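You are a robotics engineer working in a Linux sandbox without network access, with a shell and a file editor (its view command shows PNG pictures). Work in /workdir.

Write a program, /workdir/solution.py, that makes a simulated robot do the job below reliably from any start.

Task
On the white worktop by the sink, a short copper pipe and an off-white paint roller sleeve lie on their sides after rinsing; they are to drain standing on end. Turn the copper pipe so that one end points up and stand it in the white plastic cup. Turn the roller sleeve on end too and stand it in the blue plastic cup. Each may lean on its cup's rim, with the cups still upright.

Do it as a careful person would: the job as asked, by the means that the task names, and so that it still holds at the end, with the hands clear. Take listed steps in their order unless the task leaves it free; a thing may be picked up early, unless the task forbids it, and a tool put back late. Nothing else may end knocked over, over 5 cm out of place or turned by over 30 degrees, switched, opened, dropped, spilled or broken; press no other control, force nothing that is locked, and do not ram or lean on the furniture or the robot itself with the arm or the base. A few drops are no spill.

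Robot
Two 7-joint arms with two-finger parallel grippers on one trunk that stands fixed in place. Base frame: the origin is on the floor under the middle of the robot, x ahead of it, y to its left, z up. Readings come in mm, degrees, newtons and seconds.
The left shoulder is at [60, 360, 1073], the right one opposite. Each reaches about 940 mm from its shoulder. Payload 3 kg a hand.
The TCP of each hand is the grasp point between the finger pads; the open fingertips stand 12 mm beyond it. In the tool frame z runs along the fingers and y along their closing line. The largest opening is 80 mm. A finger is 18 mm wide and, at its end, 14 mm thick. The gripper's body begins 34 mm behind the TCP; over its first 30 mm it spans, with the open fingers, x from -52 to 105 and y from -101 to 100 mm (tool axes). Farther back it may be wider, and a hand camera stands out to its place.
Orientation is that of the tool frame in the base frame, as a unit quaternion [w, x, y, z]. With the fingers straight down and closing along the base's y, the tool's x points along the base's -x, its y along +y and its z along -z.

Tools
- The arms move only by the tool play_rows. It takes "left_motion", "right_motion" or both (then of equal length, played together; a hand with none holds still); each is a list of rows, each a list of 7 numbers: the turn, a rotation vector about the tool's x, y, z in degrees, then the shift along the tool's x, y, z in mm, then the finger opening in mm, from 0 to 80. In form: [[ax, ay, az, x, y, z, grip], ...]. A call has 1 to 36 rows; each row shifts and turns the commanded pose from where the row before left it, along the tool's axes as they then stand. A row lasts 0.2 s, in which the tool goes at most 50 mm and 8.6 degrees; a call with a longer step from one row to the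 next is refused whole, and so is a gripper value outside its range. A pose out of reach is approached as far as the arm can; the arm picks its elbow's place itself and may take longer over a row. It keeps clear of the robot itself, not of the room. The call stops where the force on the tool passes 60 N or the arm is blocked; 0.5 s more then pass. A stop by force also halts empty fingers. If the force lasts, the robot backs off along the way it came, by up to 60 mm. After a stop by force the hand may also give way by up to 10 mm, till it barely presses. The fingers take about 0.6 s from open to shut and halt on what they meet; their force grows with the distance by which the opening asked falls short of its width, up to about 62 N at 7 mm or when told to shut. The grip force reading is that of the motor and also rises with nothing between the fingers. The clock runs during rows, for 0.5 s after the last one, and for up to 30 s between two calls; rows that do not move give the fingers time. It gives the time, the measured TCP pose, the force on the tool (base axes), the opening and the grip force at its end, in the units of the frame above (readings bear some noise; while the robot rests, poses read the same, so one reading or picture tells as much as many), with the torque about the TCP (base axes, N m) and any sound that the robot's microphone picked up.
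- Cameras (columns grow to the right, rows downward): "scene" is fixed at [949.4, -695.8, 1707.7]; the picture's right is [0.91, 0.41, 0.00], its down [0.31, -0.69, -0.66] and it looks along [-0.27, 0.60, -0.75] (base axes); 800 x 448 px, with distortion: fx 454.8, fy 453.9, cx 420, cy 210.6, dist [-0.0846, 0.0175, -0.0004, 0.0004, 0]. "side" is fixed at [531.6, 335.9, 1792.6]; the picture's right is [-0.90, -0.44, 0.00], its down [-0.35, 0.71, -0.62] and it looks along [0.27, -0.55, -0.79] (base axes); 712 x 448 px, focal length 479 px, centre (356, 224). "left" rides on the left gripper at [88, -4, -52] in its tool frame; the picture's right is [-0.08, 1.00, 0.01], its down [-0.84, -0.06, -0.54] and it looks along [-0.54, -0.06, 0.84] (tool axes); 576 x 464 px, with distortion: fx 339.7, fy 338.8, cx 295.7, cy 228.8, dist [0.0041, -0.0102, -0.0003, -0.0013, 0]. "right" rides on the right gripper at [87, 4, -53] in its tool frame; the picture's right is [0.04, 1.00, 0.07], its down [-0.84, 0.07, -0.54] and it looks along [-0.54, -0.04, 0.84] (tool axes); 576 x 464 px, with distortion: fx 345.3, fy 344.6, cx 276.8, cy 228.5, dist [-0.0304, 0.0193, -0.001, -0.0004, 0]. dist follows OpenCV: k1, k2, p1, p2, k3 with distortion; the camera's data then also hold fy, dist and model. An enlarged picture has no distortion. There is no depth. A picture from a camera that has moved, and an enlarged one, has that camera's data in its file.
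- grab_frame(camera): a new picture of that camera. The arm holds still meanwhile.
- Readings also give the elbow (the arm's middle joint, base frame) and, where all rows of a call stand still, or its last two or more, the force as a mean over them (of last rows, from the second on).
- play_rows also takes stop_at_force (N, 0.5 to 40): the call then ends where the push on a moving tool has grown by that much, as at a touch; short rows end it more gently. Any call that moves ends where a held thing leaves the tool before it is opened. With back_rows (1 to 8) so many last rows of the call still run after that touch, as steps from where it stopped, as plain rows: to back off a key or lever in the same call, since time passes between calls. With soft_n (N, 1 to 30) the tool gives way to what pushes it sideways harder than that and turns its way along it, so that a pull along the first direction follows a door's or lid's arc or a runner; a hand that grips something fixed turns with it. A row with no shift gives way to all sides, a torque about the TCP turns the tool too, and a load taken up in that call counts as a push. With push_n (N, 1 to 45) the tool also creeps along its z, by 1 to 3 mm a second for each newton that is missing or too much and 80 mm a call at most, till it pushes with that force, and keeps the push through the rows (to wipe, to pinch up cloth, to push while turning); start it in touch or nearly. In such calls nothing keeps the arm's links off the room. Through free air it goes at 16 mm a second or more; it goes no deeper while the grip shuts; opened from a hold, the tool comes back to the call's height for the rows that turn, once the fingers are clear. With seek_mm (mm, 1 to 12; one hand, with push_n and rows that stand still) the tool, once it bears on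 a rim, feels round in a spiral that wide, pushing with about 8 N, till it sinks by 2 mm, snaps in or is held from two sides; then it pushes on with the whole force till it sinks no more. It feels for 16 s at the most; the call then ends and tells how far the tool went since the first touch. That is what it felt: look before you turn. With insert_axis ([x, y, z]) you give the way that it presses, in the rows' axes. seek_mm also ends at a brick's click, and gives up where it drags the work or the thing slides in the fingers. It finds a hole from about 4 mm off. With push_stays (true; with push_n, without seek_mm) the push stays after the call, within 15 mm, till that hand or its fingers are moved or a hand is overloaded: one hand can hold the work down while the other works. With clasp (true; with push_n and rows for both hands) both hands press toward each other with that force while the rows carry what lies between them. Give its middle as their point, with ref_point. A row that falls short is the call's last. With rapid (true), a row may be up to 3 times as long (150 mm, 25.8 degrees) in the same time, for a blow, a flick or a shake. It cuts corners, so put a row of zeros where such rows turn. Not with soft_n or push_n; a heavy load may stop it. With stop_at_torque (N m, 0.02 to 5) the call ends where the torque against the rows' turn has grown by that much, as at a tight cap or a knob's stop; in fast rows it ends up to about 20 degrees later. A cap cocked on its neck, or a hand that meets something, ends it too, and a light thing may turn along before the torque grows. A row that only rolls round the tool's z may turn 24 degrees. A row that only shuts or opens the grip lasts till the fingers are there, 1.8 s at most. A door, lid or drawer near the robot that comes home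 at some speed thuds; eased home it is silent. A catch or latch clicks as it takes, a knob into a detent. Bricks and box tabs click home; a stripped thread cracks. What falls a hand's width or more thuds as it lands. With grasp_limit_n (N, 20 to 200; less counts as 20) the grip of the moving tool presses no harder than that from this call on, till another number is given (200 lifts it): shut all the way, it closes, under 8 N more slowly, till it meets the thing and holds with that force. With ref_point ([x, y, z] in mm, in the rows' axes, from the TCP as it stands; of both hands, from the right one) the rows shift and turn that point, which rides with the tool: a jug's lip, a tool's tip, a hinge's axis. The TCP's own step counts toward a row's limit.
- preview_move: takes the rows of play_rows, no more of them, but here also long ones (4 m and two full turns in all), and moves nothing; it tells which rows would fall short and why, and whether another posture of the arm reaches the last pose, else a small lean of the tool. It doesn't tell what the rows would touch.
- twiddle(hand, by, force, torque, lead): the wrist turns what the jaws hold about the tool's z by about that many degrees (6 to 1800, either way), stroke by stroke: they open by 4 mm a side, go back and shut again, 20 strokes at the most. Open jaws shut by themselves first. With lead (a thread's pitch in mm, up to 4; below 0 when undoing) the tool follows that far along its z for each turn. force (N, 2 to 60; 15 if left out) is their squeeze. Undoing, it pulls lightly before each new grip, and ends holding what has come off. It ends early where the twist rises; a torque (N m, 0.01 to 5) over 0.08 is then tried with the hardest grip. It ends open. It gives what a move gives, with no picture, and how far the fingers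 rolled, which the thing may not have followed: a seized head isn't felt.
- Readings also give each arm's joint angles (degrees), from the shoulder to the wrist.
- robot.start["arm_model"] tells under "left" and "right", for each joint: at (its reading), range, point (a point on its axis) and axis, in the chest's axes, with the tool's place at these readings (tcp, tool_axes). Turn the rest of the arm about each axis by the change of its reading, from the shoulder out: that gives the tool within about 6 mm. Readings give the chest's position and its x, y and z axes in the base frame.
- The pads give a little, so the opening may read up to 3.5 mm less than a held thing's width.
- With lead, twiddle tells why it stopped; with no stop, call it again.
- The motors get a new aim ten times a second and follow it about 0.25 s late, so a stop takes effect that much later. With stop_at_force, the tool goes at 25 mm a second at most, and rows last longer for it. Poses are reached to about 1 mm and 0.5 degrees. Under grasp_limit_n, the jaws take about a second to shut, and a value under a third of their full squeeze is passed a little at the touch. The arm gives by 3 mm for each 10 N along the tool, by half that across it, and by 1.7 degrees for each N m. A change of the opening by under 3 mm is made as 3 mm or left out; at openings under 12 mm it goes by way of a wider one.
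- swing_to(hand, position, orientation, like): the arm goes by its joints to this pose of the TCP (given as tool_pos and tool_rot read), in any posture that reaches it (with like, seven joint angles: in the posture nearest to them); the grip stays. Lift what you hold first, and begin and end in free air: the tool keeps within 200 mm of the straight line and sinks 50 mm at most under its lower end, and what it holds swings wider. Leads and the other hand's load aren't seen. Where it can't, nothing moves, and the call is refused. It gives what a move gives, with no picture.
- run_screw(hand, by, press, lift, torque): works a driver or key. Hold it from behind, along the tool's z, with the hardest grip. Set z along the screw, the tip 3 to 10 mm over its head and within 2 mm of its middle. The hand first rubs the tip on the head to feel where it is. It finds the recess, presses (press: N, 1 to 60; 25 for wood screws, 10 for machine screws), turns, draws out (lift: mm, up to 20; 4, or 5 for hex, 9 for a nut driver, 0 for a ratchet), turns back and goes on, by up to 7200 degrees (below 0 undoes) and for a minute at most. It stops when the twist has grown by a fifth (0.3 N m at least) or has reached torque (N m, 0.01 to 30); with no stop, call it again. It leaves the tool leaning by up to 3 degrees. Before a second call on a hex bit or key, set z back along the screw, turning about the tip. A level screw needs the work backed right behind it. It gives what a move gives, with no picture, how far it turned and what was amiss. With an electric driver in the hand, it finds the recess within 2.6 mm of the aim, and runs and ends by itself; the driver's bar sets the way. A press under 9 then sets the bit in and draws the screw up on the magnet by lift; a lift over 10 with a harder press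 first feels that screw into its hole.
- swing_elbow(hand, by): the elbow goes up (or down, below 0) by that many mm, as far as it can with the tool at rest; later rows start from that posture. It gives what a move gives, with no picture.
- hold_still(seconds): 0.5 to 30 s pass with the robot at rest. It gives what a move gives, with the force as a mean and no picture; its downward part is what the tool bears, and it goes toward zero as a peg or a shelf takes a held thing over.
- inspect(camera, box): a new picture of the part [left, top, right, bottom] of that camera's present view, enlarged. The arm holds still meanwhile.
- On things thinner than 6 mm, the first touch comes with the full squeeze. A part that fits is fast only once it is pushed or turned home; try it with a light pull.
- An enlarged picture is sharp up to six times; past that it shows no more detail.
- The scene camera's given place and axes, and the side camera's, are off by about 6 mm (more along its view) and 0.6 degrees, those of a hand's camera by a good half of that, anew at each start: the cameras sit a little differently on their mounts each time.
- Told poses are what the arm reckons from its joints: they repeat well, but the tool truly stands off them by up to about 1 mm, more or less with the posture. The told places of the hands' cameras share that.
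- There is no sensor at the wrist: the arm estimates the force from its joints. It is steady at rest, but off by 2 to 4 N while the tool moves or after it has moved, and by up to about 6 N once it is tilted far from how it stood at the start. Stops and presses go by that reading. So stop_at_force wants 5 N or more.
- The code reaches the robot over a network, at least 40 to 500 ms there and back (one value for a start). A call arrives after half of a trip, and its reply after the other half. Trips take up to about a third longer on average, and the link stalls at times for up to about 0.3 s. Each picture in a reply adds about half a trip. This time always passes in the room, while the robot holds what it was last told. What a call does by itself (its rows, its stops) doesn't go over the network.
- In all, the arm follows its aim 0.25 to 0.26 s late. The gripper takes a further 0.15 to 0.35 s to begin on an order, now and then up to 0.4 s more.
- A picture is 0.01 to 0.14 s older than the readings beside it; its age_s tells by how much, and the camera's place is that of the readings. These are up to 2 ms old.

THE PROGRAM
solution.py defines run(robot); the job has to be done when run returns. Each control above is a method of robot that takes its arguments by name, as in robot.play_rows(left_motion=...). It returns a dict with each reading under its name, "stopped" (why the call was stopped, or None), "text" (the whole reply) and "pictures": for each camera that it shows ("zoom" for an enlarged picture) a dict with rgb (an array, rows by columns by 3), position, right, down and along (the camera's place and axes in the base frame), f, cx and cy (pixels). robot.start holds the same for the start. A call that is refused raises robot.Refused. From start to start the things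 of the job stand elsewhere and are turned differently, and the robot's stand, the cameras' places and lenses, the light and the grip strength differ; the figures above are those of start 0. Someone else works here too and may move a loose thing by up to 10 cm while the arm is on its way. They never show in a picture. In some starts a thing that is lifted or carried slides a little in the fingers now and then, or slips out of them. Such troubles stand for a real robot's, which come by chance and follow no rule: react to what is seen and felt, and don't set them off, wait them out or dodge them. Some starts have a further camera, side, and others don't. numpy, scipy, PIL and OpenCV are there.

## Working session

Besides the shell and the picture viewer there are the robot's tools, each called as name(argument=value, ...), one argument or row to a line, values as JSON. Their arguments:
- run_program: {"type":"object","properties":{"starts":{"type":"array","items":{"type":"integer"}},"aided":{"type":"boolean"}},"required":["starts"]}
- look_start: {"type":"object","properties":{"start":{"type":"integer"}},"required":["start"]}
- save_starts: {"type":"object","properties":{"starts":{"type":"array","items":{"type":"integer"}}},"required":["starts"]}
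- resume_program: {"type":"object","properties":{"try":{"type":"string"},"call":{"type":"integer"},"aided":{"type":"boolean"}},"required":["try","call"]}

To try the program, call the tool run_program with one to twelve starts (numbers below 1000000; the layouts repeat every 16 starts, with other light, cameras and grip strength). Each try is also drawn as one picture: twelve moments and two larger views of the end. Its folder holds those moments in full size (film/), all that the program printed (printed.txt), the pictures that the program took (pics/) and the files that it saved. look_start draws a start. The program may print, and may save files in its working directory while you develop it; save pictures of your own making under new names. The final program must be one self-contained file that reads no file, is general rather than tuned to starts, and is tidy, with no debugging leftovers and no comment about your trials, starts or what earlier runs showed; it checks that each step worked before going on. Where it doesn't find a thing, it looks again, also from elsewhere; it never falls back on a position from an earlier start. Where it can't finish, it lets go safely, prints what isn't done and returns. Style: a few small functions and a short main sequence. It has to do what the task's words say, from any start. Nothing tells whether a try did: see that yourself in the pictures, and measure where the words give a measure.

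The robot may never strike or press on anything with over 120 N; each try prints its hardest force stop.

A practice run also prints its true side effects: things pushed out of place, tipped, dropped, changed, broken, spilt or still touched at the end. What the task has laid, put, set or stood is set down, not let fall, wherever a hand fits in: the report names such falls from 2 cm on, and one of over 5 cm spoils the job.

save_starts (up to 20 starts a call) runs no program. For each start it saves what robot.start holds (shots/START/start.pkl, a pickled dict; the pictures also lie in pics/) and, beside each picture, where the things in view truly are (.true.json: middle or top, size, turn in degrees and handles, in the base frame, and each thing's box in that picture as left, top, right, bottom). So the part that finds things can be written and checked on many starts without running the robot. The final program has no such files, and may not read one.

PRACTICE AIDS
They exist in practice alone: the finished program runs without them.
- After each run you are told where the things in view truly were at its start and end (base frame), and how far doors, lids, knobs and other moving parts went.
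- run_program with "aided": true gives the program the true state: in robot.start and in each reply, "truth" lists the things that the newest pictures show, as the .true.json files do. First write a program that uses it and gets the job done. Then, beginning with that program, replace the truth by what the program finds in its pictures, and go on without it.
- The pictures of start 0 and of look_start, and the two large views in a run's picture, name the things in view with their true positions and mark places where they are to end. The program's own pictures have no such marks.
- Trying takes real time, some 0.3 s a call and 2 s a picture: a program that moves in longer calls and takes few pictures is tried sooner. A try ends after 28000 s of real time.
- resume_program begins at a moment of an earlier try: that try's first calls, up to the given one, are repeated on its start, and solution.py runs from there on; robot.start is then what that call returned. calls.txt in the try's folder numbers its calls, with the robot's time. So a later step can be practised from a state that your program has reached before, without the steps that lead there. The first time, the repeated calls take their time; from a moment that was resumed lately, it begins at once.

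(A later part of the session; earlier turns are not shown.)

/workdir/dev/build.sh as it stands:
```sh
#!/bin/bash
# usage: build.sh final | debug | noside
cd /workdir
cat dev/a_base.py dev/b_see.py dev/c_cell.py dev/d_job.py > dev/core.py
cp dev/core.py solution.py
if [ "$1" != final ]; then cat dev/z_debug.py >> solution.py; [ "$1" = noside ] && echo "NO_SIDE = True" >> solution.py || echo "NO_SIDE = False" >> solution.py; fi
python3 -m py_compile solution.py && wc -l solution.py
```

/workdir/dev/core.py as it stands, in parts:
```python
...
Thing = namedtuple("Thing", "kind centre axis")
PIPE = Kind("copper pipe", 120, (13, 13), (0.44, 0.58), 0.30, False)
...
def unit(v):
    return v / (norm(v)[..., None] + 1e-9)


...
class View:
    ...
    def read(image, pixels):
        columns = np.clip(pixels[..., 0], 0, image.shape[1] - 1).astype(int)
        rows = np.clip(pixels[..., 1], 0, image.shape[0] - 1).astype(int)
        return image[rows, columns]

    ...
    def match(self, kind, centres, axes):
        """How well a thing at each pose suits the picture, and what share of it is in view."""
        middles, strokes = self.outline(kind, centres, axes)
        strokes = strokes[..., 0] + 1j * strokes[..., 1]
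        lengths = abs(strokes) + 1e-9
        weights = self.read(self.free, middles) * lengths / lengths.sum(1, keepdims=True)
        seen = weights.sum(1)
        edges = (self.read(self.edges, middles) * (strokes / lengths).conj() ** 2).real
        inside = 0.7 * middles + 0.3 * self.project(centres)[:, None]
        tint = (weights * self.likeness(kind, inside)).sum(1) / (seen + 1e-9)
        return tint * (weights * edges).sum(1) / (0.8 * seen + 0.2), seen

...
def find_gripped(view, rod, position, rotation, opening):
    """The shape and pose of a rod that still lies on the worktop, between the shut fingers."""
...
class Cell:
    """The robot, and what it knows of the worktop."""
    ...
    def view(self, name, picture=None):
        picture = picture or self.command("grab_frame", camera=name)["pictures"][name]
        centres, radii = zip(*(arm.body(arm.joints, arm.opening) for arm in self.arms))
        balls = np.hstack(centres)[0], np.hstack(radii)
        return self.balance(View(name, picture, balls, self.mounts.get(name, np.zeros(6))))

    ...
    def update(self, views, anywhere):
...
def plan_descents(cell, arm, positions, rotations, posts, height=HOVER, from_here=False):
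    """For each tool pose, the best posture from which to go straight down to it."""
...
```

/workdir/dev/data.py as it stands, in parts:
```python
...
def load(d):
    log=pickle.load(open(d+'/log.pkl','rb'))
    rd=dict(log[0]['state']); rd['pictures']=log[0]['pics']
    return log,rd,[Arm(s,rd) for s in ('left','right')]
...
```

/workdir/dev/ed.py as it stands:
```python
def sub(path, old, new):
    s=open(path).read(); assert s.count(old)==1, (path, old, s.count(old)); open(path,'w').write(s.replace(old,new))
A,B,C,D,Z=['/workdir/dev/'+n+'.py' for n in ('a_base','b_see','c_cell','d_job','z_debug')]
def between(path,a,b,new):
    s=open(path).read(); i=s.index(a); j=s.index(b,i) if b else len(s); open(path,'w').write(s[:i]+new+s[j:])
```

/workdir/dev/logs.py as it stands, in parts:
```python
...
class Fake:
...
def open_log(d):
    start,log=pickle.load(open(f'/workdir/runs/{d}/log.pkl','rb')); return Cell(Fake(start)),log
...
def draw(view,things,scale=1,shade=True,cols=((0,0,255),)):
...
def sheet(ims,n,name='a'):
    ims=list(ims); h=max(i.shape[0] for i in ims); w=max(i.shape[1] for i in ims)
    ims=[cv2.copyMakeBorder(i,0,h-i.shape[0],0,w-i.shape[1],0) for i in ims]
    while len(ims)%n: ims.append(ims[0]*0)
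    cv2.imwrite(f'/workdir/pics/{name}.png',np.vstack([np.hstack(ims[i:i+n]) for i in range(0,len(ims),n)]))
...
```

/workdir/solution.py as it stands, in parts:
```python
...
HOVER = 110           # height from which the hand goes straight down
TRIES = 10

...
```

View /workdir/runs/021_start3218/film.png

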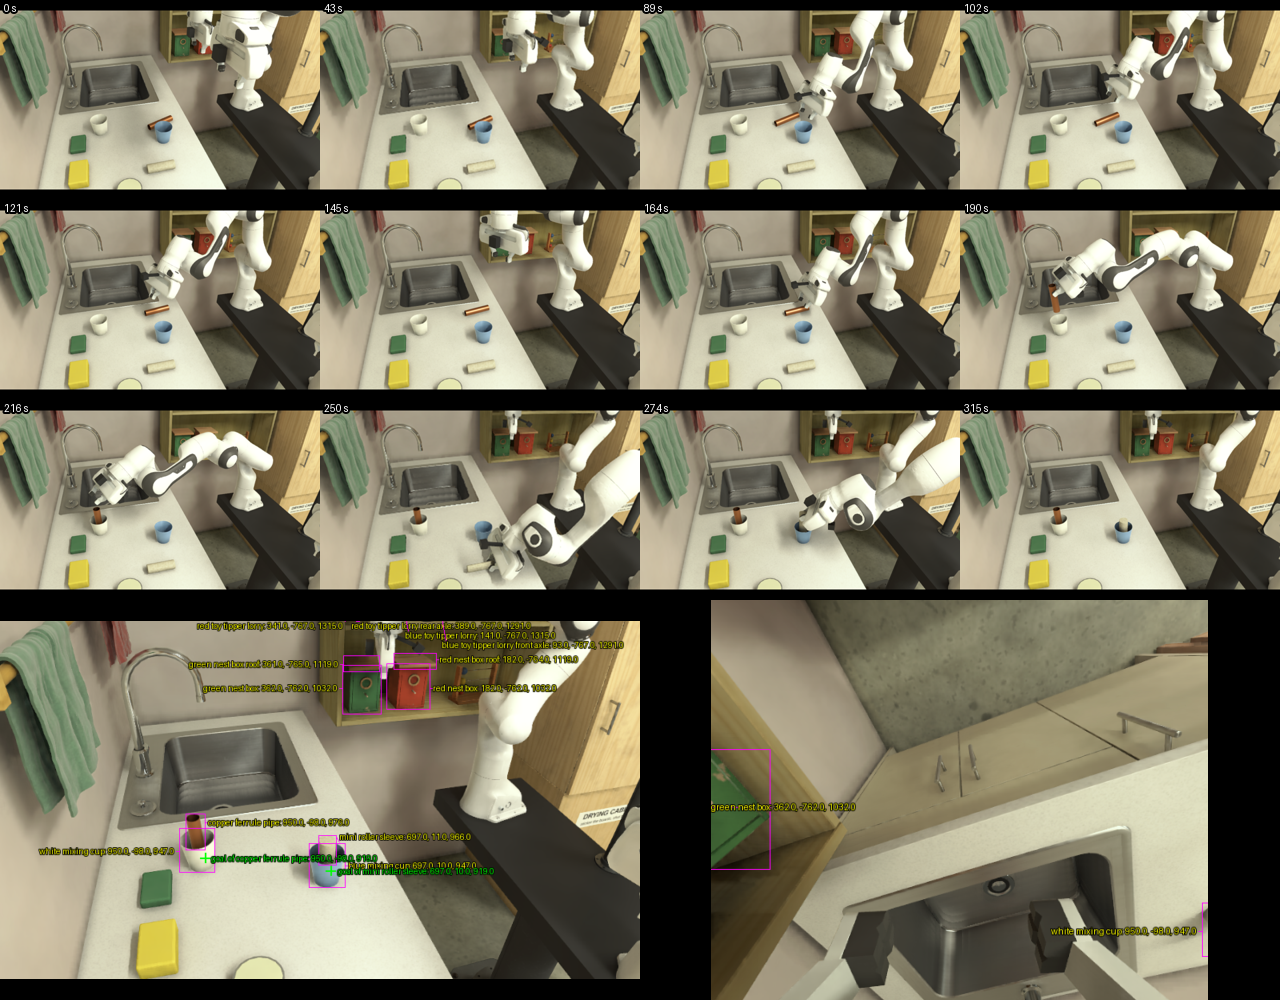

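run_program(
  starts=[16008,48009,96010,160011,240012,480013,640014,960015],
)

```text
start 16008: the program ran to its end; ended at 382 s after 265 calls; force stops 0; side effects: none; picture: runs/022_start16008/film.png
truly, at the start (base frame, mm): copper ferrule pipe middle [722.0, -148.0, 923.0], turned 51.0 degrees; white mixing cup middle [708.0, 53.0, 945.0], turned -89.0 degrees; mini roller sleeve middle [650.0, 177.0, 926.0], turned 25.0 degrees; blue mixing cup middle [867.0, 74.0, 945.0], turned 75.0 degrees; open soap paste tin middle [775.0, 274.0, 925.0], turned -158.0 degrees; copper hide glue kettle middle [579.0, 547.0, 890.0], turned 112.0 degrees
truly, at the end (base frame, mm): copper ferrule pipe middle [715.0, -145.0, 923.0], turned 52.0 degrees; white mixing cup middle [708.0, 53.0, 945.0], turned -89.0 degrees; mini roller sleeve middle [867.0, 74.0, 964.0], turned -91.0 degrees; blue mixing cup middle [868.0, 75.0, 945.0], turned 75.0 degrees; green nest box roof middle [369.0, -769.0, 1117.0], turned to -0.0 degrees (shut 0.0, open 100.0); green nest box middle [369.0, -766.0, 1030.0], turned -179.0 degrees; copper hide glue kettle middle [579.0, 547.0, 890.0], turned 112.0 degrees; red nest box roof middle [189.0, -777.0, 1117.0], turned to -0.0 degrees (shut 0.0, open 100.0); red nest box middle [189.0, -774.0, 1030.0], turned 180.0 degrees; hide glue heater switch middle [703.0, 557.0, 888.0], turned to 0.0 degrees (shut 0.0, open 90.0); measuring jug middle [595.0, 737.0, 915.0], turned -73.0 degrees
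truly, parts that move: red nest box roof turns from 0 (shut) to 100 (open) degrees: -0 at the start, -0 to -0 on the way, -0 at the end; hide glue heater switch turns from 0 (shut) to 90 (open) degrees: 0 at the start, 0 to 0 on the way, 0 at the end; green nest box roof turns from 0 (shut) to 100 (open) degrees: -0 at the start, -0 to -0 on the way, -0 at the end
Setback: the copper pipe is not gripped at the intended place
Setback: the copper pipe is not gripped at the intended place
Setback: the copper pipe is not gripped at the intended place
Setback: the copper pipe is not gripped at the intended place
Setback: the copper pipe is not gripped at the intended place
Setback: the copper pipe is not gripped at the intended place
Setback: the copper pipe is not gripped at the intended place
Setback: the copper pipe is not gripped at the intended place
Setback: the copper pipe is not gripped at the intended place
Setback: the copper pipe is not gripped at the intended place
Not done: the copper pipe is not seen to stand in the white cup.
Done: the roller sleeve stands in the blue cup.

start 48009: the program ran to its end; ended at 214 s after 114 calls; force stops 0; side effects: none; picture: runs/022_start48009/film.png
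truly, at the start (base frame, mm): copper ferrule pipe middle [709.0, -86.0, 924.0], turned 3.0 degrees; white mixing cup middle [781.0, -216.0, 946.0], turned 172.0 degrees; mini roller sleeve middle [678.0, 122.0, 926.0], turned 144.0 degrees; blue mixing cup middle [789.0, 78.0, 946.0], turned 164.0 degrees; open soap paste tin middle [800.0, 218.0, 926.0], turned -159.0 degrees
truly, at the end (base frame, mm): copper ferrule pipe middle [781.0, -216.0, 975.0], turned 1.0 degrees; white mixing cup middle [781.0, -216.0, 946.0], turned 172.0 degrees; mini roller sleeve middle [790.0, 79.0, 965.0], turned -132.0 degrees; blue mixing cup middle [789.0, 78.0, 946.0], turned 164.0 degrees; green nest box roof middle [359.0, -795.0, 1118.0], turned to -0.0 degrees (shut 0.0, open 100.0); green nest box middle [359.0, -793.0, 1031.0], turned 179.0 degrees; copper hide glue kettle middle [608.0, 534.0, 891.0], turned 111.0 degrees; hide glue heater switch middle [725.0, 522.0, 889.0], turned to 0.0 degrees (shut 0.0, open 90.0); red nest box middle [179.0, -796.0, 1031.0], turned 178.0 degrees; measuring jug middle [650.0, 711.0, 915.0], turned -26.0 degrees
truly, parts that move: green nest box roof turns from 0 (shut) to 100 (open) degrees: -0 at the start, -0 to -0 on the way, -0 at the end; red nest box roof turns from 0 (shut) to 100 (open) degrees: -0 at the start, -0 to -0 on the way, -0 at the end; hide glue heater switch turns from 0 (shut) to 90 (open) degrees: 0 at the start, 0 to 0 on the way, 0 at the end; brush sink cupboard door turns from 0 (shut) to 94 (open) degrees: 0 at the start, 0 to 0 on the way, 0 at the end; tap spout turns from 0 (shut) to 60 (open) degrees: 0 at the start, 0 to 0 on the way, 0 at the end
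Done: the copper pipe stands in the white cup.
Done: the roller sleeve stands in the blue cup.

start 96010: the program ran to its end; ended at 215 s after 127 calls; force stops 0; side effects: none; picture: runs/022_start96010/film.png
truly, at the start (base frame, mm): copper ferrule pipe middle [758.0, -160.0, 928.0], turned 128.0 degrees; white mixing cup middle [923.0, -167.0, 950.0], turned 49.0 degrees; mini roller sleeve middle [676.0, 116.0, 930.0], turned -115.0 degrees; blue mixing cup middle [701.0, 6.0, 950.0], turned 177.0 degrees; open soap paste tin middle [745.0, 267.0, 930.0], turned 170.0 degrees
truly, at the end (base frame, mm): copper ferrule pipe middle [924.0, -165.0, 979.0], turned 46.0 degrees; white mixing cup middle [923.0, -167.0, 950.0], turned 49.0 degrees; mini roller sleeve middle [700.0, 8.0, 969.0], turned -94.0 degrees; blue mixing cup middle [701.0, 6.0, 950.0], turned 177.0 degrees; green nest box roof middle [394.0, -790.0, 1122.0], turned to -0.0 degrees (shut 0.0, open 100.0); copper hide glue kettle middle [587.0, 547.0, 895.0], turned 115.0 degrees; green nest box middle [394.0, -787.0, 1035.0], turned -178.0 degrees; red nest box roof middle [214.0, -802.0, 1122.0], turned to -0.0 degrees (shut 0.0, open 100.0); measuring jug middle [634.0, 676.0, 919.0], turned -72.0 degrees; hide glue heater switch middle [699.0, 543.0, 893.0], turned to 0.0 degrees (shut 0.0, open 90.0); red nest box middle [214.0, -799.0, 1035.0], turned -179.0 degrees
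truly, parts that move: green nest box roof turns from 0 (shut) to 100 (open) degrees: -0 at the start, -0 to -0 on the way, -0 at the end; red nest box roof turns from 0 (shut) to 100 (open) degrees: -0 at the start, -0 to -0 on the way, -0 at the end; hide glue heater switch turns from 0 (shut) to 90 (open) degrees: 0 at the start, 0 to 0 on the way, 0 at the end; tap spout turns from 0 (shut) to 60 (open) degrees: 0 at the start, 0 to 0 on the way, 0 at the end; tap lever turns from 0 (shut) to 40 (open) degrees: -0 at the start, -0 to -0 on the way, -0 at the end
Setback: the copper pipe has moved
Done: the copper pipe stands in the white cup.
Done: the roller sleeve stands in the blue cup.

start 160011: the program ran to its end; ended at 276 s after 176 calls; force stops 0; side effects: none; picture: runs/022_start160011/film.png
truly, at the start (base frame, mm): copper ferrule pipe middle [512.0, -495.0, 915.0], turned 68.0 degrees; white mixing cup middle [577.0, -833.0, 937.0], turned -158.0 degrees; mini roller sleeve middle [636.0, -367.0, 918.0], turned 12.0 degrees; blue mixing cup middle [871.0, -484.0, 937.0], turned 7.0 degrees
truly, at the end (base frame, mm): copper ferrule pipe middle [580.0, -834.0, 966.0], turned 62.0 degrees; white mixing cup middle [577.0, -833.0, 937.0], turned -158.0 degrees; mini roller sleeve middle [871.0, -482.0, 956.0], turned -72.0 degrees; blue mixing cup middle [871.0, -483.0, 937.0], turned 7.0 degrees
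truly, parts that move: brush sink cupboard door turns from 0 (shut) to 94 (open) degrees: 0 at the start, 0 to 0 on the way, 0 at the end; tap spout turns from 0 (shut) to 60 (open) degrees: 0 at the start, 0 to 0 on the way, 0 at the end; tap lever turns from 0 (shut) to 40 (open) degrees: -0 at the start, -0 to -0 on the way, -0 at the end; hide glue heater switch turns from 0 (shut) to 90 (open) degrees: 0 at the start, 0 to 0 on the way, 0 at the end
Setback: the copper pipe has moved
Setback: the copper pipe slipped out of the fingers
Done: the copper pipe stands in the white cup.
Done: the roller sleeve stands in the blue cup.

start 240012: the program ran to its end; ended at 251 s after 127 calls; force stops 0; side effects: none; picture: runs/022_start240012/film.png
truly, at the start (base frame, mm): copper ferrule pipe middle [714.0, -113.0, 930.0], turned 31.0 degrees; white mixing cup middle [912.0, -185.0, 953.0], turned -2.0 degrees; mini roller sleeve middle [738.0, 88.0, 933.0], turned -85.0 degrees; blue mixing cup middle [883.0, -33.0, 953.0], turned -33.0 degrees; open soap paste tin middle [810.0, 245.0, 932.0], turned -179.0 degrees; copper hide glue kettle middle [630.0, 513.0, 898.0], turned 115.0 degrees
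truly, at the end (base frame, mm): copper ferrule pipe middle [913.0, -183.0, 981.0], turned 33.0 degrees; white mixing cup middle [912.0, -185.0, 953.0], turned -2.0 degrees; mini roller sleeve middle [884.0, -34.0, 971.0], turned -155.0 degrees; blue mixing cup middle [883.0, -33.0, 953.0], turned -33.0 degrees; green nest box roof middle [417.0, -801.0, 1124.0], turned to -0.0 degrees (shut 0.0, open 100.0); green nest box middle [417.0, -798.0, 1037.0], turned -179.0 degrees; red nest box roof middle [238.0, -809.0, 1124.0], turned to -0.0 degrees (shut 0.0, open 100.0); copper hide glue kettle middle [630.0, 513.0, 898.0], turned 115.0 degrees; measuring jug middle [616.0, 683.0, 922.0], turned -108.0 degrees; red nest box middle [238.0, -806.0, 1037.0], turned 180.0 degrees
truly, parts that move: green nest box roof turns from 0 (shut) to 100 (open) degrees: -0 at the start, -0 to -0 on the way, -0 at the end; red nest box roof turns from 0 (shut) to 100 (open) degrees: -0 at the start, -0 to -0 on the way, -0 at the end; tap spout turns from 0 (shut) to 60 (open) degrees: 0 at the start, 0 to 0 on the way, 0 at the end; hide glue heater switch turns from 0 (shut) to 90 (open) degrees: 0 at the start, 0 to 0 on the way, 0 at the end
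Setback: the copper pipe has moved
Done: the copper pipe stands in the white cup.
Done: the roller sleeve stands in the blue cup.

start 480013: the program ran to its end; ended at 234 s after 129 calls; force stops 0; side effects: none; picture: runs/022_start480013/film.png
truly, at the start (base frame, mm): copper ferrule pipe middle [600.0, -164.0, 926.0], turned -179.0 degrees; white mixing cup middle [965.0, -352.0, 948.0], turned -30.0 degrees; mini roller sleeve middle [640.0, 31.0, 929.0], turned 12.0 degrees; blue mixing cup middle [798.0, -67.0, 948.0], turned -9.0 degrees; open soap paste tin middle [823.0, 116.0, 928.0], turned -129.0 degrees
truly, at the end (base frame, mm): copper ferrule pipe middle [967.0, -352.0, 977.0], turned -114.0 degrees; white mixing cup middle [966.0, -352.0, 948.0], turned -30.0 degrees; mini roller sleeve middle [797.0, -67.0, 967.0], turned -58.0 degrees; blue mixing cup middle [797.0, -67.0, 948.0], turned -9.0 degrees; copper hide glue kettle middle [598.0, 434.0, 893.0], turned 103.0 degrees; measuring jug middle [664.0, 540.0, 917.0], turned -119.0 degrees; green nest box roof middle [251.0, -855.0, 1120.0], turned to -0.0 degrees (shut 0.0, open 100.0); hide glue heater switch middle [720.0, 430.0, 891.0], turned to 0.0 degrees (shut 0.0, open 90.0)
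truly, parts that move: green nest box roof turns from 0 (shut) to 100 (open) degrees: -0 at the start, -0 to -0 on the way, -0 at the end; hide glue heater switch turns from 0 (shut) to 90 (open) degrees: 0 at the start, 0 to 0 on the way, 0 at the end; brush sink cupboard door turns from 0 (shut) to 94 (open) degrees: 0 at the start, 0 to 0 on the way, 0 at the end; tap spout turns from 0 (shut) to 60 (open) degrees: 0 at the start, 0 to 0 on the way, 0 at the end; tap lever turns from 0 (shut) to 40 (open) degrees: -0 at the start, -0 to -0 on the way, -0 at the end
Setback: the copper pipe has moved
Done: the copper pipe stands in the white cup.
Done: the roller sleeve stands in the blue cup.

start 640014: the program ran to its end; ended at 214 s after 126 calls; force stops 0; side effects: none; picture: runs/022_start640014/film.png
truly, at the start (base frame, mm): copper ferrule pipe middle [748.0, -77.0, 921.0], turned 159.0 degrees; white mixing cup middle [871.0, -225.0, 943.0], turned 137.0 degrees; mini roller sleeve middle [732.0, 53.0, 924.0], turned 128.0 degrees; blue mixing cup middle [912.0, -19.0, 943.0], turned -178.0 degrees
truly, at the end (base frame, mm): copper ferrule pipe middle [871.0, -224.0, 972.0], turned 141.0 degrees; white mixing cup middle [871.0, -224.0, 943.0], turned 137.0 degrees; mini roller sleeve middle [913.0, -18.0, 962.0], turned -121.0 degrees; blue mixing cup middle [912.0, -19.0, 943.0], turned -178.0 degrees; green nest box roof middle [294.0, -841.0, 1136.0], turned to 19.8 degrees (shut 0.0, open 100.0); copper hide glue kettle middle [649.0, 461.0, 889.0], turned 110.0 degrees; red toy tipper lorry middle [274.0, -836.0, 1311.0], turned 176.0 degrees; red toy tipper lorry front axle middle [227.0, -832.0, 1288.0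], turned to -0.0 degrees (shut 0.0, open 360.0); green nest box middle [295.0, -832.0, 1028.0], turned 174.0 degrees; measuring jug middle [726.0, 587.0, 913.0], turned -131.0 degrees
truly, parts that move: brush sink cupboard door turns from 0 (shut) to 94 (open) degrees: 0 at the start, 0 to 0 on the way, 0 at the end; tap spout turns from 0 (shut) to 60 (open) degrees: 0 at the start, 0 to 0 on the way, 0 at the end; hide glue heater switch turns from 0 (shut) to 90 (open) degrees: 0 at the start, 0 to 0 on the way, 0 at the end; green nest box roof turns from 0 (shut) to 100 (open) degrees: 19.8 at the start, 19.8 to 19.8 on the way, 19.8 at the end; red toy tipper lorry rear axle turns from 0 (shut) to 360 (open) degrees: -0 at the start, -0 to -0 on the way, -0 at the end; red toy tipper lorry tipping bed turns from 0 (shut) to 50 (open) degrees: -0 at the start, -0 to -0 on the way, -0 at the end; red toy tipper lorry front axle turns from 0 (shut) to 360 (open) degrees: -0 at the start, -0 to -0 on the way, -0 at the end
Setback: the copper pipe has moved
Done: the copper pipe stands in the white cup.
Done: the roller sleeve stands in the blue cup.

start 960015: the program ran to its end; ended at 208 s after 118 calls; force stops 0; side effects: none; picture: runs/022_start960015/film.png
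truly, at the start (base frame, mm): copper ferrule pipe middle [833.0, -278.0, 925.0], turned 4.0 degrees; white mixing cup middle [953.0, -317.0, 947.0], turned 53.0 degrees; mini roller sleeve middle [716.0, 21.0, 927.0], turned 47.0 degrees; blue mixing cup middle [895.0, -48.0, 947.0], turned 70.0 degrees; open soap paste tin middle [820.0, 132.0, 927.0], turned 179.0 degrees
truly, at the end (base frame, mm): copper ferrule pipe middle [951.0, -317.0, 976.0], turned -97.0 degrees; white mixing cup middle [953.0, -317.0, 947.0], turned 53.0 degrees; mini roller sleeve middle [894.0, -46.0, 966.0], turned -70.0 degrees; blue mixing cup middle [895.0, -48.0, 947.0], turned 70.0 degrees; green nest box roof middle [266.0, -833.0, 1119.0], turned to -0.0 degrees (shut 0.0, open 100.0); green nest box middle [266.0, -830.0, 1032.0], turned 171.0 degrees; copper hide glue kettle middle [697.0, 428.0, 892.0], turned 101.0 degrees
truly, parts that move: green nest box roof turns from 0 (shut) to 100 (open) degrees: -0 at the start, -0 to -0 on the way, -0 at the end; tap spout turns from 0 (shut) to 60 (open) degrees: 0 at the start, 0 to 0 on the way, 0 at the end; tap lever turns from 0 (shut) to 40 (open) degrees: -0 at the start, -0 to -0 on the way, -0 at the end; brush sink cupboard door turns from 0 (shut) to 94 (open) degrees: 0 at the start, 0 to 0 on the way, 0 at the end; hide glue heater switch turns from 0 (shut) to 90 (open) degrees: 0 at the start, 0 to 0 on the way, 0 at the end
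Done: the copper pipe stands in the white cup.
Done: the roller sleeve stands in the blue cup.
```

```bash
cd /workdir && cp solution.py dev/final_v1.py && d=runs/022_start16008; ls $d $d/pics | head -70 | tr '\n' ' '; echo; sed -n 18,42p $d/calls.txt | cut -c1-170
```

```text
runs/022_start16008: calls.txt film film.png pics printed.txt solution.py  runs/022_start16008/pics: 000_left.json 000_left.png 000_right.json 000_right.png 000_scene.json 000_scene.png 000_side.json 000_side.png 001_left.json 001_left.png 002_right.json 002_right.png 003_scene.json 003_scene.png 004_side.json 004_side.png 008_left.json 008_left.png 010_left.json 010_left.png 014_right.json 014_right.png 017_right.json 017_right.png 018_scene.json 018_scene.png 019_side.json 019_side.png 023_right.json 023_right.png 024_scene.json 024_scene.png 025_side.json 025_side.png 027_right.json 027_right.png 028_scene.json 028_scene.png 029_side.json 029_side.png 036_right.json 036_right.png 040_right.json 040_right.png 041_scene.json 041_scene.png 042_side.json 042_side.png 046_right.json 046_right.png 047_scene.json 047_scene.png 048_side.json 048_side.png 050_right.json 050_right.png 051_scene.json 051_scene.png 052_side.json 052_side.png 059_right.json 
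18 78.3 s play_rows
19 78.4 s grab_frame
20 78.6 s grab_frame
21 78.9 s grab_frame
22 81.8 s play_rows
23 81.9 s grab_frame
24 82.1 s grab_frame
25 82.3 s grab_frame
26 85.5 s play_rows
27 89.0 s play_rows
28 90.7 s play_rows
29 91.5 s play_rows
30 93.2 s play_rows
31 93.3 s grab_frame
32 95.2 s play_rows
33 96.8 s play_rows
34 96.9 s grab_frame
35 97.1 s grab_frame
36 97.4 s grab_frame
37 101.9 s swing_to
38 102.8 s play_rows
39 103.0 s grab_frame
40 103.2 s grab_frame
41 103.4 s grab_frame
42 106.2 s play_rows
```

```bash
cd /workdir && d=runs/022_start16008; cat $d/pics/036_right.json | head -c 900; python3 - <<'E'
import cv2,numpy as np
d='/workdir/runs/022_start16008/pics/'
cv2.imwrite('/workdir/pics/a.png',np.hstack([cv2.imread(d+n+'_right.png') for n in ('027','036','059')]))
E
```

```text
{"position": [694.9, -172.7, 975.1], "right": [-0.7301, 0.683, -0.0225], "down": [0.5754, 0.6322, 0.5189], "along": [0.3686, 0.3658, -0.8545], "f": 359.8, "cx": 288.9, "cy": 245.3, "fy": 360.0, "dist": [-0.0222, 0.0085, 0.0001, -0.0007, 0], "model": "radial", "age_s": 0.02}
```

View /workdir/pics/a.png

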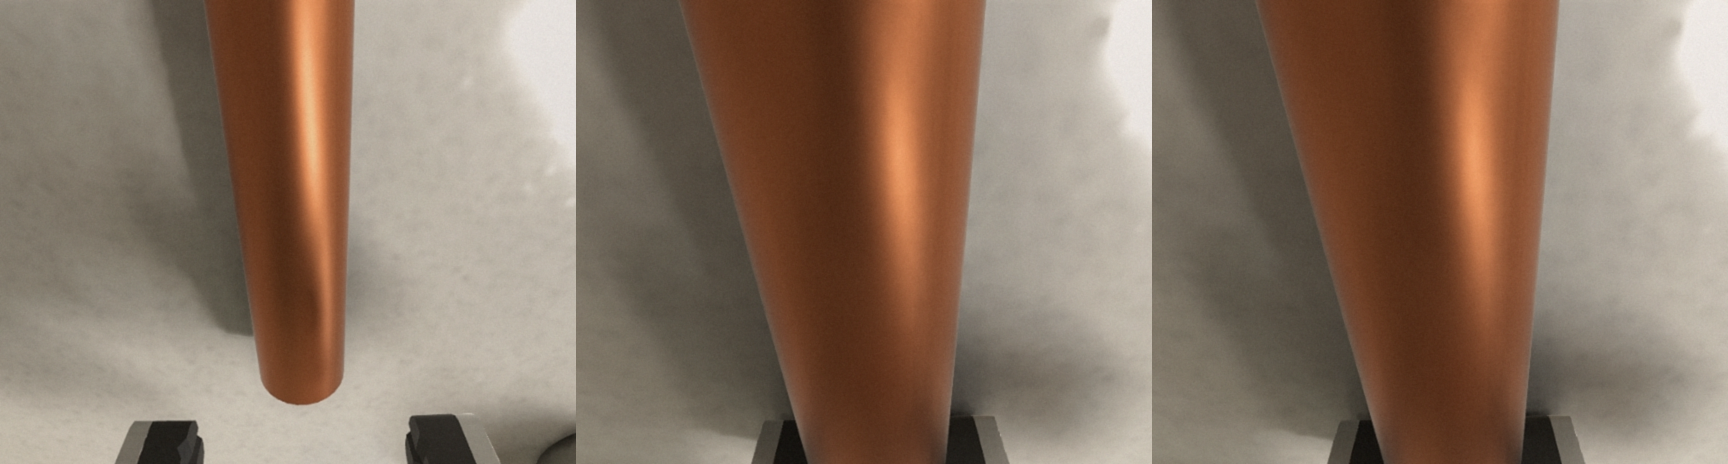

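save_starts(
  starts=[16008],
)

```text
shots/16008: start.pkl, pics/000_scene.true.json, pics/000_right.true.json, pics/000_left.true.json, pics/000_side.true.json
```

```bash
cd /workdir && cat dev/t11.py; cat > dev/t18.py <<'E'
exec(open('/workdir/dev/logs.py').read())
import json
st=pickle.load(open('/workdir/shots/16008/start.pkl','rb')); cell=Cell(Fake(st)); arm=cell.arms[1]; cell.top=910.3; cell.middle=np.array([760,60,0.])
d='/workdir/runs/022_start16008/pics/'
def pic(n):
    p={k:(np.array(v) if isinstance(v,list) else v) for k,v in json.load(open(d+n+'_right.json')).items()}; p['rgb']=cv2.imread(d+n+'_right.png')[:,:,::-1]; return p
ax=lambda p:Rotation.from_matrix(np.array([p['right'],p['down'],p['along']]).T).as_matrix()
p0=st['pictures']['right']; P,R=arm.pose; Rc=R.T@ax(p0); tc=(p0['position']-P)@R
cell.view('right',pic('014'))
for n in ('036','059'):
    p=pic(n); R=ax(p)@Rc.T; P=p['position']-R@tc
    q=plan_descents(cell,arm,P[None],R[None],[],0)[0].joints
    cell.readings.update({'right_joint angles':np.degrees(q),'right_gripper_width':24.6}); v=cell.view('right',p)
    a=unit(R[:,0]*(1,1,0)); rod=Thing(PIPE,np.append(P[:2],923.3)+35*a,a)
    g=find_gripped(v,rod,P,R,24.6); print(n,'shift',(g.centre-rod.centre)@a)
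    g=g._replace(centre=g.centre-((g.centre-rod.centre)@a)*g.axis)
    sh=np.arange(-80,30,10); m,s=v.match(g.kind,g.centre+sh[:,None]*g.axis,np.tile(g.axis,(len(sh),1))); print(sh,'\n',m,'\n',s)
E
python3 dev/t18.py
```

```text
exec(open('/workdir/dev/logs.py').read())
for d in sorted(glob.glob('/workdir/runs/0*/hands.pkl'))[int(sys.argv[1])::2]:
    d=d.split('/')[-2]; cell,log=open_log(d); H=pickle.load(open(f'/workdir/runs/{d}/hands.pkl','rb')); seen=set(); o=[]
    for h in H:
        i=h['look']
        if h['what']!='find_gripped' or not any(log[i]['loads']) or h['out'][0] in seen: continue
        seen.add(h['out'][0]); v=restore(cell,log[i]); a=[a for a in cell.arms if a.held][0]; k=cell.shapes[a.held]
        q,_=a.inverse(h['pose'][0][None],h['pose'][1][None],a.joints,30); cell.readings[a.side+'_joint angles']=np.degrees(q[0])
        w=cell.view(h['pic'][0],{**h['pic'][1],'rgb':cv2.imdecode(h['pic'][1]['rgb'],1)}); rod=Thing(k,*h['rod'][2:]); T=h['truth'][k.name]['centre']
        g=find_gripped(w,rod,*h['pose'],a.opening); g2=find_gripped(w,rod._replace(centre=rod.centre+50*rod.axis),*h['pose'],a.opening)
        s='%s %.0f (%.0f):'%(k.name[0],norm(g.centre-T),norm(g2.centre-T)); L=in_tool(g,*h['pose'])
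        for j in range(i,i+3):
            if not any(log[j]['loads']): break
            v=restore(cell,log[j]); a.load=L; r=find_in_hand(v[0],a.carried,*a.pose); L=in_tool(r,*a.pose); s+=' %.0f'%norm(r.centre-log[j]['truth'][k.name]['centre'])
        o.append(s)
    print(d,' | '.join(o),flush=True)
036 shift -0.08813990419295786
[-80 -70 -60 -50 -40 -30 -20 -10   0  10  20] 
 [-0.05  0.06  0.12  0.14  0.15  0.12  0.2   0.13  0.43  0.35  0.32] 
 [0.31 0.34 0.51 0.54 0.61 0.64 0.71 0.76 0.52 0.43 0.32]
059 shift 8.187139630761075e-05
[-80 -70 -60 -50 -40 -30 -20 -10   0  10  20] 
 [-0.    0.06  0.12  0.14  0.13  0.14  0.23  0.22  0.38  0.33  0.28] 
 [0.29 0.34 0.51 0.54 0.61 0.64 0.71 0.75 0.51 0.43 0.33]
```

```bash
cd /workdir && bash dev/build.sh debug && sed -i 's/^TRIES = 10/TRIES = 3/' solution.py
```

```text
1088 solution.py
```

run_program(
  starts=[16008],
  aided=true,
)

```text
start 16008: the program ran to its end; ended at 216 s after 126 calls; force stops 0; side effects: none; picture: runs/024_start16008/film.png
truly, at the start (base frame, mm): copper ferrule pipe middle [722.0, -148.0, 923.0], turned 51.0 degrees; white mixing cup middle [708.0, 53.0, 945.0], turned -89.0 degrees; mini roller sleeve middle [650.0, 177.0, 926.0], turned 25.0 degrees; blue mixing cup middle [867.0, 74.0, 945.0], turned 75.0 degrees; open soap paste tin middle [775.0, 274.0, 925.0], turned -158.0 degrees; copper hide glue kettle middle [579.0, 547.0, 890.0], turned 112.0 degrees
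truly, at the end (base frame, mm): copper ferrule pipe middle [711.0, 51.0, 974.0], turned 122.0 degrees; white mixing cup middle [708.0, 52.0, 945.0], turned -89.0 degrees; mini roller sleeve middle [868.0, 74.0, 964.0], turned -114.0 degrees; blue mixing cup middle [868.0, 74.0, 945.0], turned 75.0 degrees; green nest box roof middle [369.0, -769.0, 1117.0], turned to -0.0 degrees (shut 0.0, open 100.0); green nest box middle [369.0, -766.0, 1030.0], turned -179.0 degrees; copper hide glue kettle middle [579.0, 547.0, 890.0], turned 112.0 degrees; red nest box roof middle [189.0, -777.0, 1117.0], turned to -0.0 degrees (shut 0.0, open 100.0); red nest box middle [189.0, -774.0, 1030.0], turned 180.0 degrees; hide glue heater switch middle [703.0, 557.0, 888.0], turned to 0.0 degrees (shut 0.0, open 90.0); measuring jug middle [595.0, 737.0, 915.0], turned -73.0 degrees
truly, parts that move: red nest box roof turns from 0 (shut) to 100 (open) degrees: -0 at the start, -0 to -0 on the way, -0 at the end; hide glue heater switch turns from 0 (shut) to 90 (open) degrees: 0 at the start, 0 to 0 on the way, 0 at the end; tap spout turns from 0 (shut) to 60 (open) degrees: 0 at the start, 0 to 0 on the way, 0 at the end; green nest box roof turns from 0 (shut) to 100 (open) degrees: -0 at the start, -0 to -0 on the way, -0 at the end
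```

```bash
cd /workdir && cut -c1-160 runs/024_start16008/out.txt | sed -n 7,22p; cat >> dev/t18.py <<'E'
    rng=np.random.default_rng(0); bad=None; o=[]
    for t in range(30):
        s=rng.uniform(.98,1.03); op=rng.uniform(24,25.2); off=rng.uniform(-4,3); k=PIPE._replace(length=120*s,radii=s*np.array(PIPE.radii))
        rod=Thing(k,np.append(P[:2],923.3+rng.uniform(-1,1))+(35+off)*a,a); g=find_gripped(v,rod,P,R,op); sh_=(g.centre-rod.centre)@a; o.append(round(sh_))
        if abs(sh_)>15: bad=(rod,g,op,s,off)
    print(o)
    if bad:
        rod,g,op,s,off=bad; print(op,s,off); g0=g._replace(centre=g.centre-((g.centre-rod.centre)@a)*g.axis)
        m,s=v.match(g.kind,g0.centre+sh[:,None]*g.axis,np.tile(g.axis,(len(sh),1))); print(m,'\n',s)
        sheet([draw(v,[g0]),draw(v,[g])],2)
E
python3 dev/t18.py
```

```text
   rough 41.4 bl? 3 | so? 3 | wh? 5 | co? 4 | ro? 4
  rough_look top 1.6 [1.0, 1.01, 1.0, 1.01, 1.0] (46s)
  choose_grasp copper pipe right 25 [40, 25, True] [  0.  13.  15. 116.  50.  26. 102.] (2s)
   look0 78.2 bl 1 | so 1 | wh 1 | co 2 | ro 1
   look1 81.7 bl 1 | so 1 | wh 2 | co 1 | ro 2
Setback: the copper pipe has moved
   look2 86.0 bl 1 | so 1 | wh 1 | co 1 | ro 1
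  choose_grasp copper pipe right 25 [40, 25, True] [ 30.  25. -23. 100.  60.  39.  98.] (2s)
   look3 92.8 bl 1 | so 1 | wh 2 | co 2 | ro 2
   look4 96.4 bl 1 | so 1 | wh 2 | co 3 | ro 2
  lower -2.1 top 1.6 (0s)
   look5 110.1 bl 1 | so 1 | wh 2 | ro 2 | held (25,26) 40deg sq1.03 err 3.6 tilt 0/1
   look6 116.5 bl 2 | so 3 | wh 2 | ro 1 | held (25,26) 40deg sq1.03 err 4.9 tilt 90/90
   look7 121.6 bl 2 | so 3 | wh 1 | ro 1 | held (25,26) 40deg sq1.03 err 4.8 tilt 90/90
   look8 126.9 bl 2 | so 4 | wh 1 | ro 2 | held (25,26) 40deg sq1.03 err 5.0 tilt 90/90
  lower 1.9 top 1.5 (0s)
036 shift -0.08813990419295786
[-80 -70 -60 -50 -40 -30 -20 -10   0  10  20] 
 [-0.05  0.06  0.12  0.14  0.15  0.12  0.2   0.13  0.43  0.35  0.32] 
 [0.31 0.34 0.51 0.54 0.61 0.64 0.71 0.76 0.52 0.43 0.32]
[0, -7, -5, -7, 0, -2, -7, -6, 0, -6, -6, -3, 0, -2, 0, 1, 0, 0, 0, -6, -3, -4, -7, -6, -7, -6, -2, -1, -6, -6]
059 shift 8.187139630761075e-05
[-80 -70 -60 -50 -40 -30 -20 -10   0  10  20] 
 [-0.    0.06  0.12  0.14  0.13  0.14  0.23  0.22  0.38  0.33  0.28] 
 [0.29 0.34 0.51 0.54 0.61 0.64 0.71 0.75 0.51 0.43 0.33]
[0, -5, -6, -6, 0, 0, -6, -6, 0, -6, -3, 0, -4, -2, 0, 0, 0, -3, 0, -6, -3, 0, -5, -5, -7, -5, -1, 0, -6, -6]
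```

```bash
cd /workdir && sed -i "s/^cell.view('right',pic('014'))/cell.view('right',pic('014')); _,lg=open_log('024_start16008'); cell.mounts=lg[5]['mounts']; print(cell.mounts,lg[5]['top'],lg[5]['truth']['blue cup']['foot_top_z'],lg[5]['state']['right_gripper_width'])/; s/923.3/924.8/g" dev/t18.py && python3 dev/t18.py
```

```text
{'left': array([-2.89,  0.77, -7.63, -0.  , -0.  ,  0.  ]), 'right': array([ 0.38, -2.09,  7.63,  0.  ,  0.  ,  0.  ]), 'scene': array([ 0.62, -0.95, -7.38,  0.  , -0.01, -0.  ]), 'side': array([ 1.11,  0.23, -1.85,  0.  ,  0.  , -0.  ])} 911.5233748414983 [910.0, 980.0] 25.8
036 shift -7.7165663107647395
[-80 -70 -60 -50 -40 -30 -20 -10   0  10  20] 
 [0.   0.08 0.15 0.13 0.11 0.19 0.24 0.33 0.45 0.35 0.3 ] 
 [0.18 0.23 0.46 0.54 0.6  0.65 0.7  0.72 0.42 0.32 0.21]
[-3, -6, -10, -6, -7, -7, -6, -6, -7, -8, -8, 0, -6, 0, 0, 0, 0, -5, -6, -11, -6, -8, -7, -7, -7, -6, -7, -7, -10, -10]
059 shift -5.701528124239163
[-80 -70 -60 -50 -40 -30 -20 -10   0  10  20] 
 [-0.05 -0.    0.13  0.17  0.14  0.17  0.24  0.38  0.47  0.39  0.32] 
 [0.17 0.26 0.49 0.54 0.59 0.64 0.69 0.72 0.44 0.33 0.22]
[-4, -6, -6, -6, -6, -7, -11, -6, -3, -10, -6, -6, -7, -7, 0, -3, 0, -7, -6, -10, -6, -9, -8, -4, -7, -6, -7, -7, -6, -6]
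```

```bash
cd /workdir && cat > dev/t18.py <<'E'
exec(open('/workdir/dev/logs.py').read())
import json
st=pickle.load(open('/workdir/shots/16008/start.pkl','rb')); cell=Cell(Fake(st)); arm=cell.arms[1]; cell.top=910.3; cell.middle=np.array([760,60,0.])
d='/workdir/runs/022_start16008/pics/'
def pic(n):
    p={k:(np.array(v) if isinstance(v,list) else v) for k,v in json.load(open(d+n+'_right.json')).items()}; p['rgb']=cv2.imread(d+n+'_right.png')[:,:,::-1]; return p
ax=lambda p:Rotation.from_matrix(np.array([p['right'],p['down'],p['along']]).T).as_matrix()
p0=st['pictures']['right']; P,R=arm.pose; Rc=R.T@ax(p0); tc=(p0['position']-P)@R
cell.view('right',pic('014')); _,lg=open_log('024_start16008'); M=lg[5]['mounts']['right']
p=pic('036'); R=ax(p)@Rc.T; P=p['position']-R@tc; a=unit(R[:,0]*(1,1,0))
print('tcp',P,'true offset',(np.array([722,-148,923])-P)@a)
q=plan_descents(cell,arm,P[None],R[None],[],0)[0].joints
cell.readings.update({'right_joint angles':np.degrees(q),'right_gripper_width':25.8}); rng=np.random.default_rng(0)
for dz in (-4,-2,0,2,4):
    cell.mounts={'right':M+[0,0,dz,0,0,0]}; v=cell.view('right',p); o=[]
    for t in range(16):
        s=rng.uniform(.99,1.03); op=rng.uniform(25.5,26); off=rng.uniform(-2,2); k=PIPE._replace(length=120*s,radii=s*np.array(PIPE.radii))
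        rod=Thing(k,np.append(P[:2],P[2]-17+13*s)+(60*s-25+off)*a,a); g=find_gripped(v,rod,P,R,op); o.append(round((g.centre-rod.centre)@a))
    print(dz,o)
E
python3 dev/t18.py
```

```text
tcp [ 753.36 -109.45  925.36] true offset 49.69231548823164
-4 [-1, -6, -7, -4, -7, -2, -4, -2, -9, -7, -6, -6, -6, 0, -4, -6]
-2 [-7, 0, -6, -6, -6, -6, 0, -7, -2, -6, -8, -6, -5, -6, -7, -11]
0 [-7, -6, -7, -10, -7, 0, -6, 0, -6, -6, -9, -6, -6, -6, -7, -6]
2 [-6, -13, -6, -13, -13, -5, -11, -11, -9, -11, -12, -13, -10, -6, -10, -6]
4 [-12, -11, -13, -8, -13, -9, -6, -11, -12, -11, -11, -10, -12, -12, -7, -14]
```

```bash
cd /workdir && sed -i 's/60\*s-25+off/60*s-13+off/' dev/t18.py && python3 dev/t18.py && (python3 dev/t11.py 0 > /tmp/a0.txt & python3 dev/t11.py 1 > /tmp/a1.txt; wait) && python3 - <<'E'
exec(open('dev/ed.py').read())
sub(B,'''        lengths = abs(strokes) + 1e-9
        weights = self.read(self.free, middles) * lengths / lengths.sum(1, keepdims=True)
        seen = weights.sum(1)
        edges = (self.read(self.edges, middles) * (strokes / lengths).conj() ** 2).real
''','''        lengths = np.clip(abs(strokes), 1e-9, 12)   # what is close to the lens counts no more
        weights = self.read(self.free, middles) * lengths / lengths.sum(1, keepdims=True)
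        seen = weights.sum(1)
        edges = (self.read(self.edges, middles) * np.exp(-2j * np.angle(strokes))).real
''')
E
python3 dev/t18.py; (python3 dev/t11.py 0 > /tmp/b0.txt & python3 dev/t11.py 1 > /tmp/b1.txt; wait); paste -d' ' <(sort /tmp/a0.txt /tmp/a1.txt) <(sort /tmp/b0.txt /tmp/b1.txt | cut -d' ' -f2- | sed 's/^/  ==> /')
```

```text
tcp [ 753.36 -109.45  925.36] true offset 49.69231548823164
-4 [-15, -15, -19, -12, -19, -14, -13, -14, -19, -19, -16, -13, -20, -16, -13, -19]
-2 [-15, -16, -13, -19, -14, -19, -13, -20, -19, -19, -18, -18, -15, -20, -19, -21]
0 [-20, -19, -21, -20, -20, -15, -13, -16, -20, -19, -19, -19, -20, -21, -22, -19]
2 [-19, -26, -18, -23, -26, -14, -21, -19, -23, -20, -24, -25, -19, -19, -20, -22]
4 [-24, -23, -24, -20, -26, -20, -20, -23, -26, -23, -20, -19, -24, -22, -20, -26]
tcp [ 753.36 -109.45  925.36] true offset 49.69231548823164
-4 [4, 0, 7, 0, 1, 6, 0, -1, 0, 1, 6, -6, 1, 0, 0, 1]
-2 [-1, 0, 2, 0, 6, 0, 0, 0, 0, 0, 1, -1, -6, -2, -1, 0]
0 [4, 0, -6, 0, 0, 1, 0, 0, 0, 0, 0, 0, 6, 0, -3, 0]
2 [0, 0, -4, 1, 6, 0, -2, 1, 3, 3, 3, 0, -6, 0, 0, 0]
4 [4, 6, 0, 5, -8, 3, 7, -6, 0, -5, 0, -6, -6, -7, 0, -6]
014_start16 c 1 (1): 1 3 3 | r 2 (2): 2 2 2   ==> c 1 (1): 1 3 2 | r 2 (2): 2 2 2
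014_start17 c 1 (1): 1 2 2 | r 1 (1): 1 3 2   ==> c 1 (1): 1 2 2 | r 1 (1): 1 3 2
014_start18 c 2 (2): 2 1 1 | r 0 (0): 2 3 3   ==> c 2 (2): 2 1 1 | r 0 (0): 2 3 3
014_start19    ==> 
014_start20 c 2 (2): 1 2 2 | r 1 (36): 1 1 1   ==> c 2 (2): 1 2 2 | r 2 (44): 2 2 2
014_start21 c 1 (1): 1 1 2 | r 2 (1): 2 2 2   ==> c 1 (1): 1 1 2 | r 1 (1): 2 2 2
014_start22 c 3 (3): 4 3 3 | r 1 (2): 1 3 2   ==> c 3 (3): 4 3 3 | r 2 (2): 2 4 3
014_start23 c 2 (3): 2 3 2 | r 1 (2): 2 1 1   ==> c 2 (2): 1 2 1 | r 1 (2): 2 1 1
015_start19 c 2 (2): 2 2 2 | r 1 (1): 1 2 2   ==> c 2 (2): 2 2 2 | r 1 (1): 1 2 2
015_start20 c 2 (24): 2 1 2 | r 1 (30): 1 1 0   ==> c 2 (12): 2 1 2 | r 1 (1): 2 1 1
015_start23 c 1 (1): 2 2 2 | r 2 (2): 2 2 1   ==> c 1 (1): 2 2 2 | r 2 (2): 2 2 1
015_start24 c 2 (2): 1 0 1 | r 3 (3): 2 3 3   ==> c 2 (2): 1 0 1 | r 3 (3): 2 3 3
015_start25 c 2 (2): 1 1 2 | r 1 (1): 1 1 1   ==> c 2 (2): 1 1 2 | r 1 (1): 1 1 1
015_start26 c 1 (1): 1 1 2 | r 1 (1): 2 2 2   ==> c 1 (1): 1 2 2 | r 1 (0): 1 2 1
015_start27 c 1 (1): 2 1 1 | r 1 (1): 1 1 1   ==> c 1 (1): 2 1 1 | r 1 (1): 1 1 2
015_start28 c 1 (1): 2 2 1 | r 3 (3): 3 2 2   ==> c 1 (1): 2 1 1 | r 3 (3): 3 2 3
017_start29 c 2 (2): 2 2 3 | r 1 (1): 2 1 1   ==> c 2 (2): 2 2 3 | r 1 (1): 2 1 1
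017_start30 c 1 (30): 2 1 3 | r 1 (15): 1 2 1   ==> c 1 (30): 2 2 2 | r 2 (15): 2 2 2
017_start300005 c 2 (2): 1 2 2 | r 1 (1): 2 2 2   ==> c 2 (2): 1 2 2 | r 1 (1): 2 3 2
017_start31 c 1 (1): 1 0 1 | r 2 (2): 1 1 1   ==> c 1 (1): 1 0 1 | r 2 (2): 1 2 1
017_start32 c 1 (1): 1 1 1 | r 1 (1): 1 2 2   ==> c 1 (1): 1 1 2 | r 1 (1): 2 2 2
017_start34 c 2 (30): 2 2 2 | r 2 (2): 2 3 2   ==> c 2 (2): 1 2 2 | r 1 (1): 1 2 1
017_start35 c 1 (1): 2 4 3 | r 3 (3): 3 2 3   ==> c 1 (1): 2 3 3 | r 3 (3): 3 2 3
017_start900011 c 1 (30): 1 1 1 | r 3 (3): 3 2 2   ==> c 1 (28): 1 1 1 | r 3 (3): 3 2 2
018_start19 c 2 (2): 2 2 2 | r 2 (2): 2 3 3   ==> c 2 (2): 2 2 2 | r 2 (2): 2 3 3
018_start36 c 3 (26): 2 3 2 | r 2 (2): 2 1 1   ==> c 3 (26): 2 3 2 | r 2 (2): 2 1 2
018_start40 c 1 (21): 2 2 1 | r 4 (4): 4 2 2   ==> c 1 (1): 2 2 1 | r 4 (3): 4 2 2
018_start44 c 2 (2): 2 2 2 | r 2 (2): 2 2 2   ==> c 1 (1): 2 2 2 | r 2 (2): 2 2 2
019_start19 c 3 (3): 2 3 3 | r 3 (2): 3 2 3   ==> c 3 (3): 2 3 3 | r 3 (2): 3 2 3
019_start36 c 1 (27): 2 2 2 | r 2 (3): 2 2 1   ==> c 1 (23): 2 2 2 | r 2 (2): 2 2 1
020_start1 c 1 (1): 1 | r 1 (1): 2   ==> c 1 (1): 1 | r 1 (1): 2
020_start10 c 2 (2): 2 | r 1 (1): 1   ==> c 2 (2): 2 | r 1 (1): 1
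020_start13 c 1 (1): 1 | r 3 (3): 4   ==> c 1 (1): 1 | r 3 (3): 4
020_start15 c 3 (3): 3 | r 3 (3): 2   ==> c 3 (3): 3 | r 3 (3): 3
020_start6 c 3 (3): 4 | r 3 (3): 4   ==> c 3 (3): 4 | r 3 (3): 4
020_start8 c 2 (2): 4 | r 3 (3): 3   ==> c 2 (2): 2 | r 3 (3): 3
024_start16008 c 3 (3): 4 5 5 | r 1 (1): 2 1 2   ==> c 3 (4): 4 5 5 | r 1 (1): 2 2 2
```

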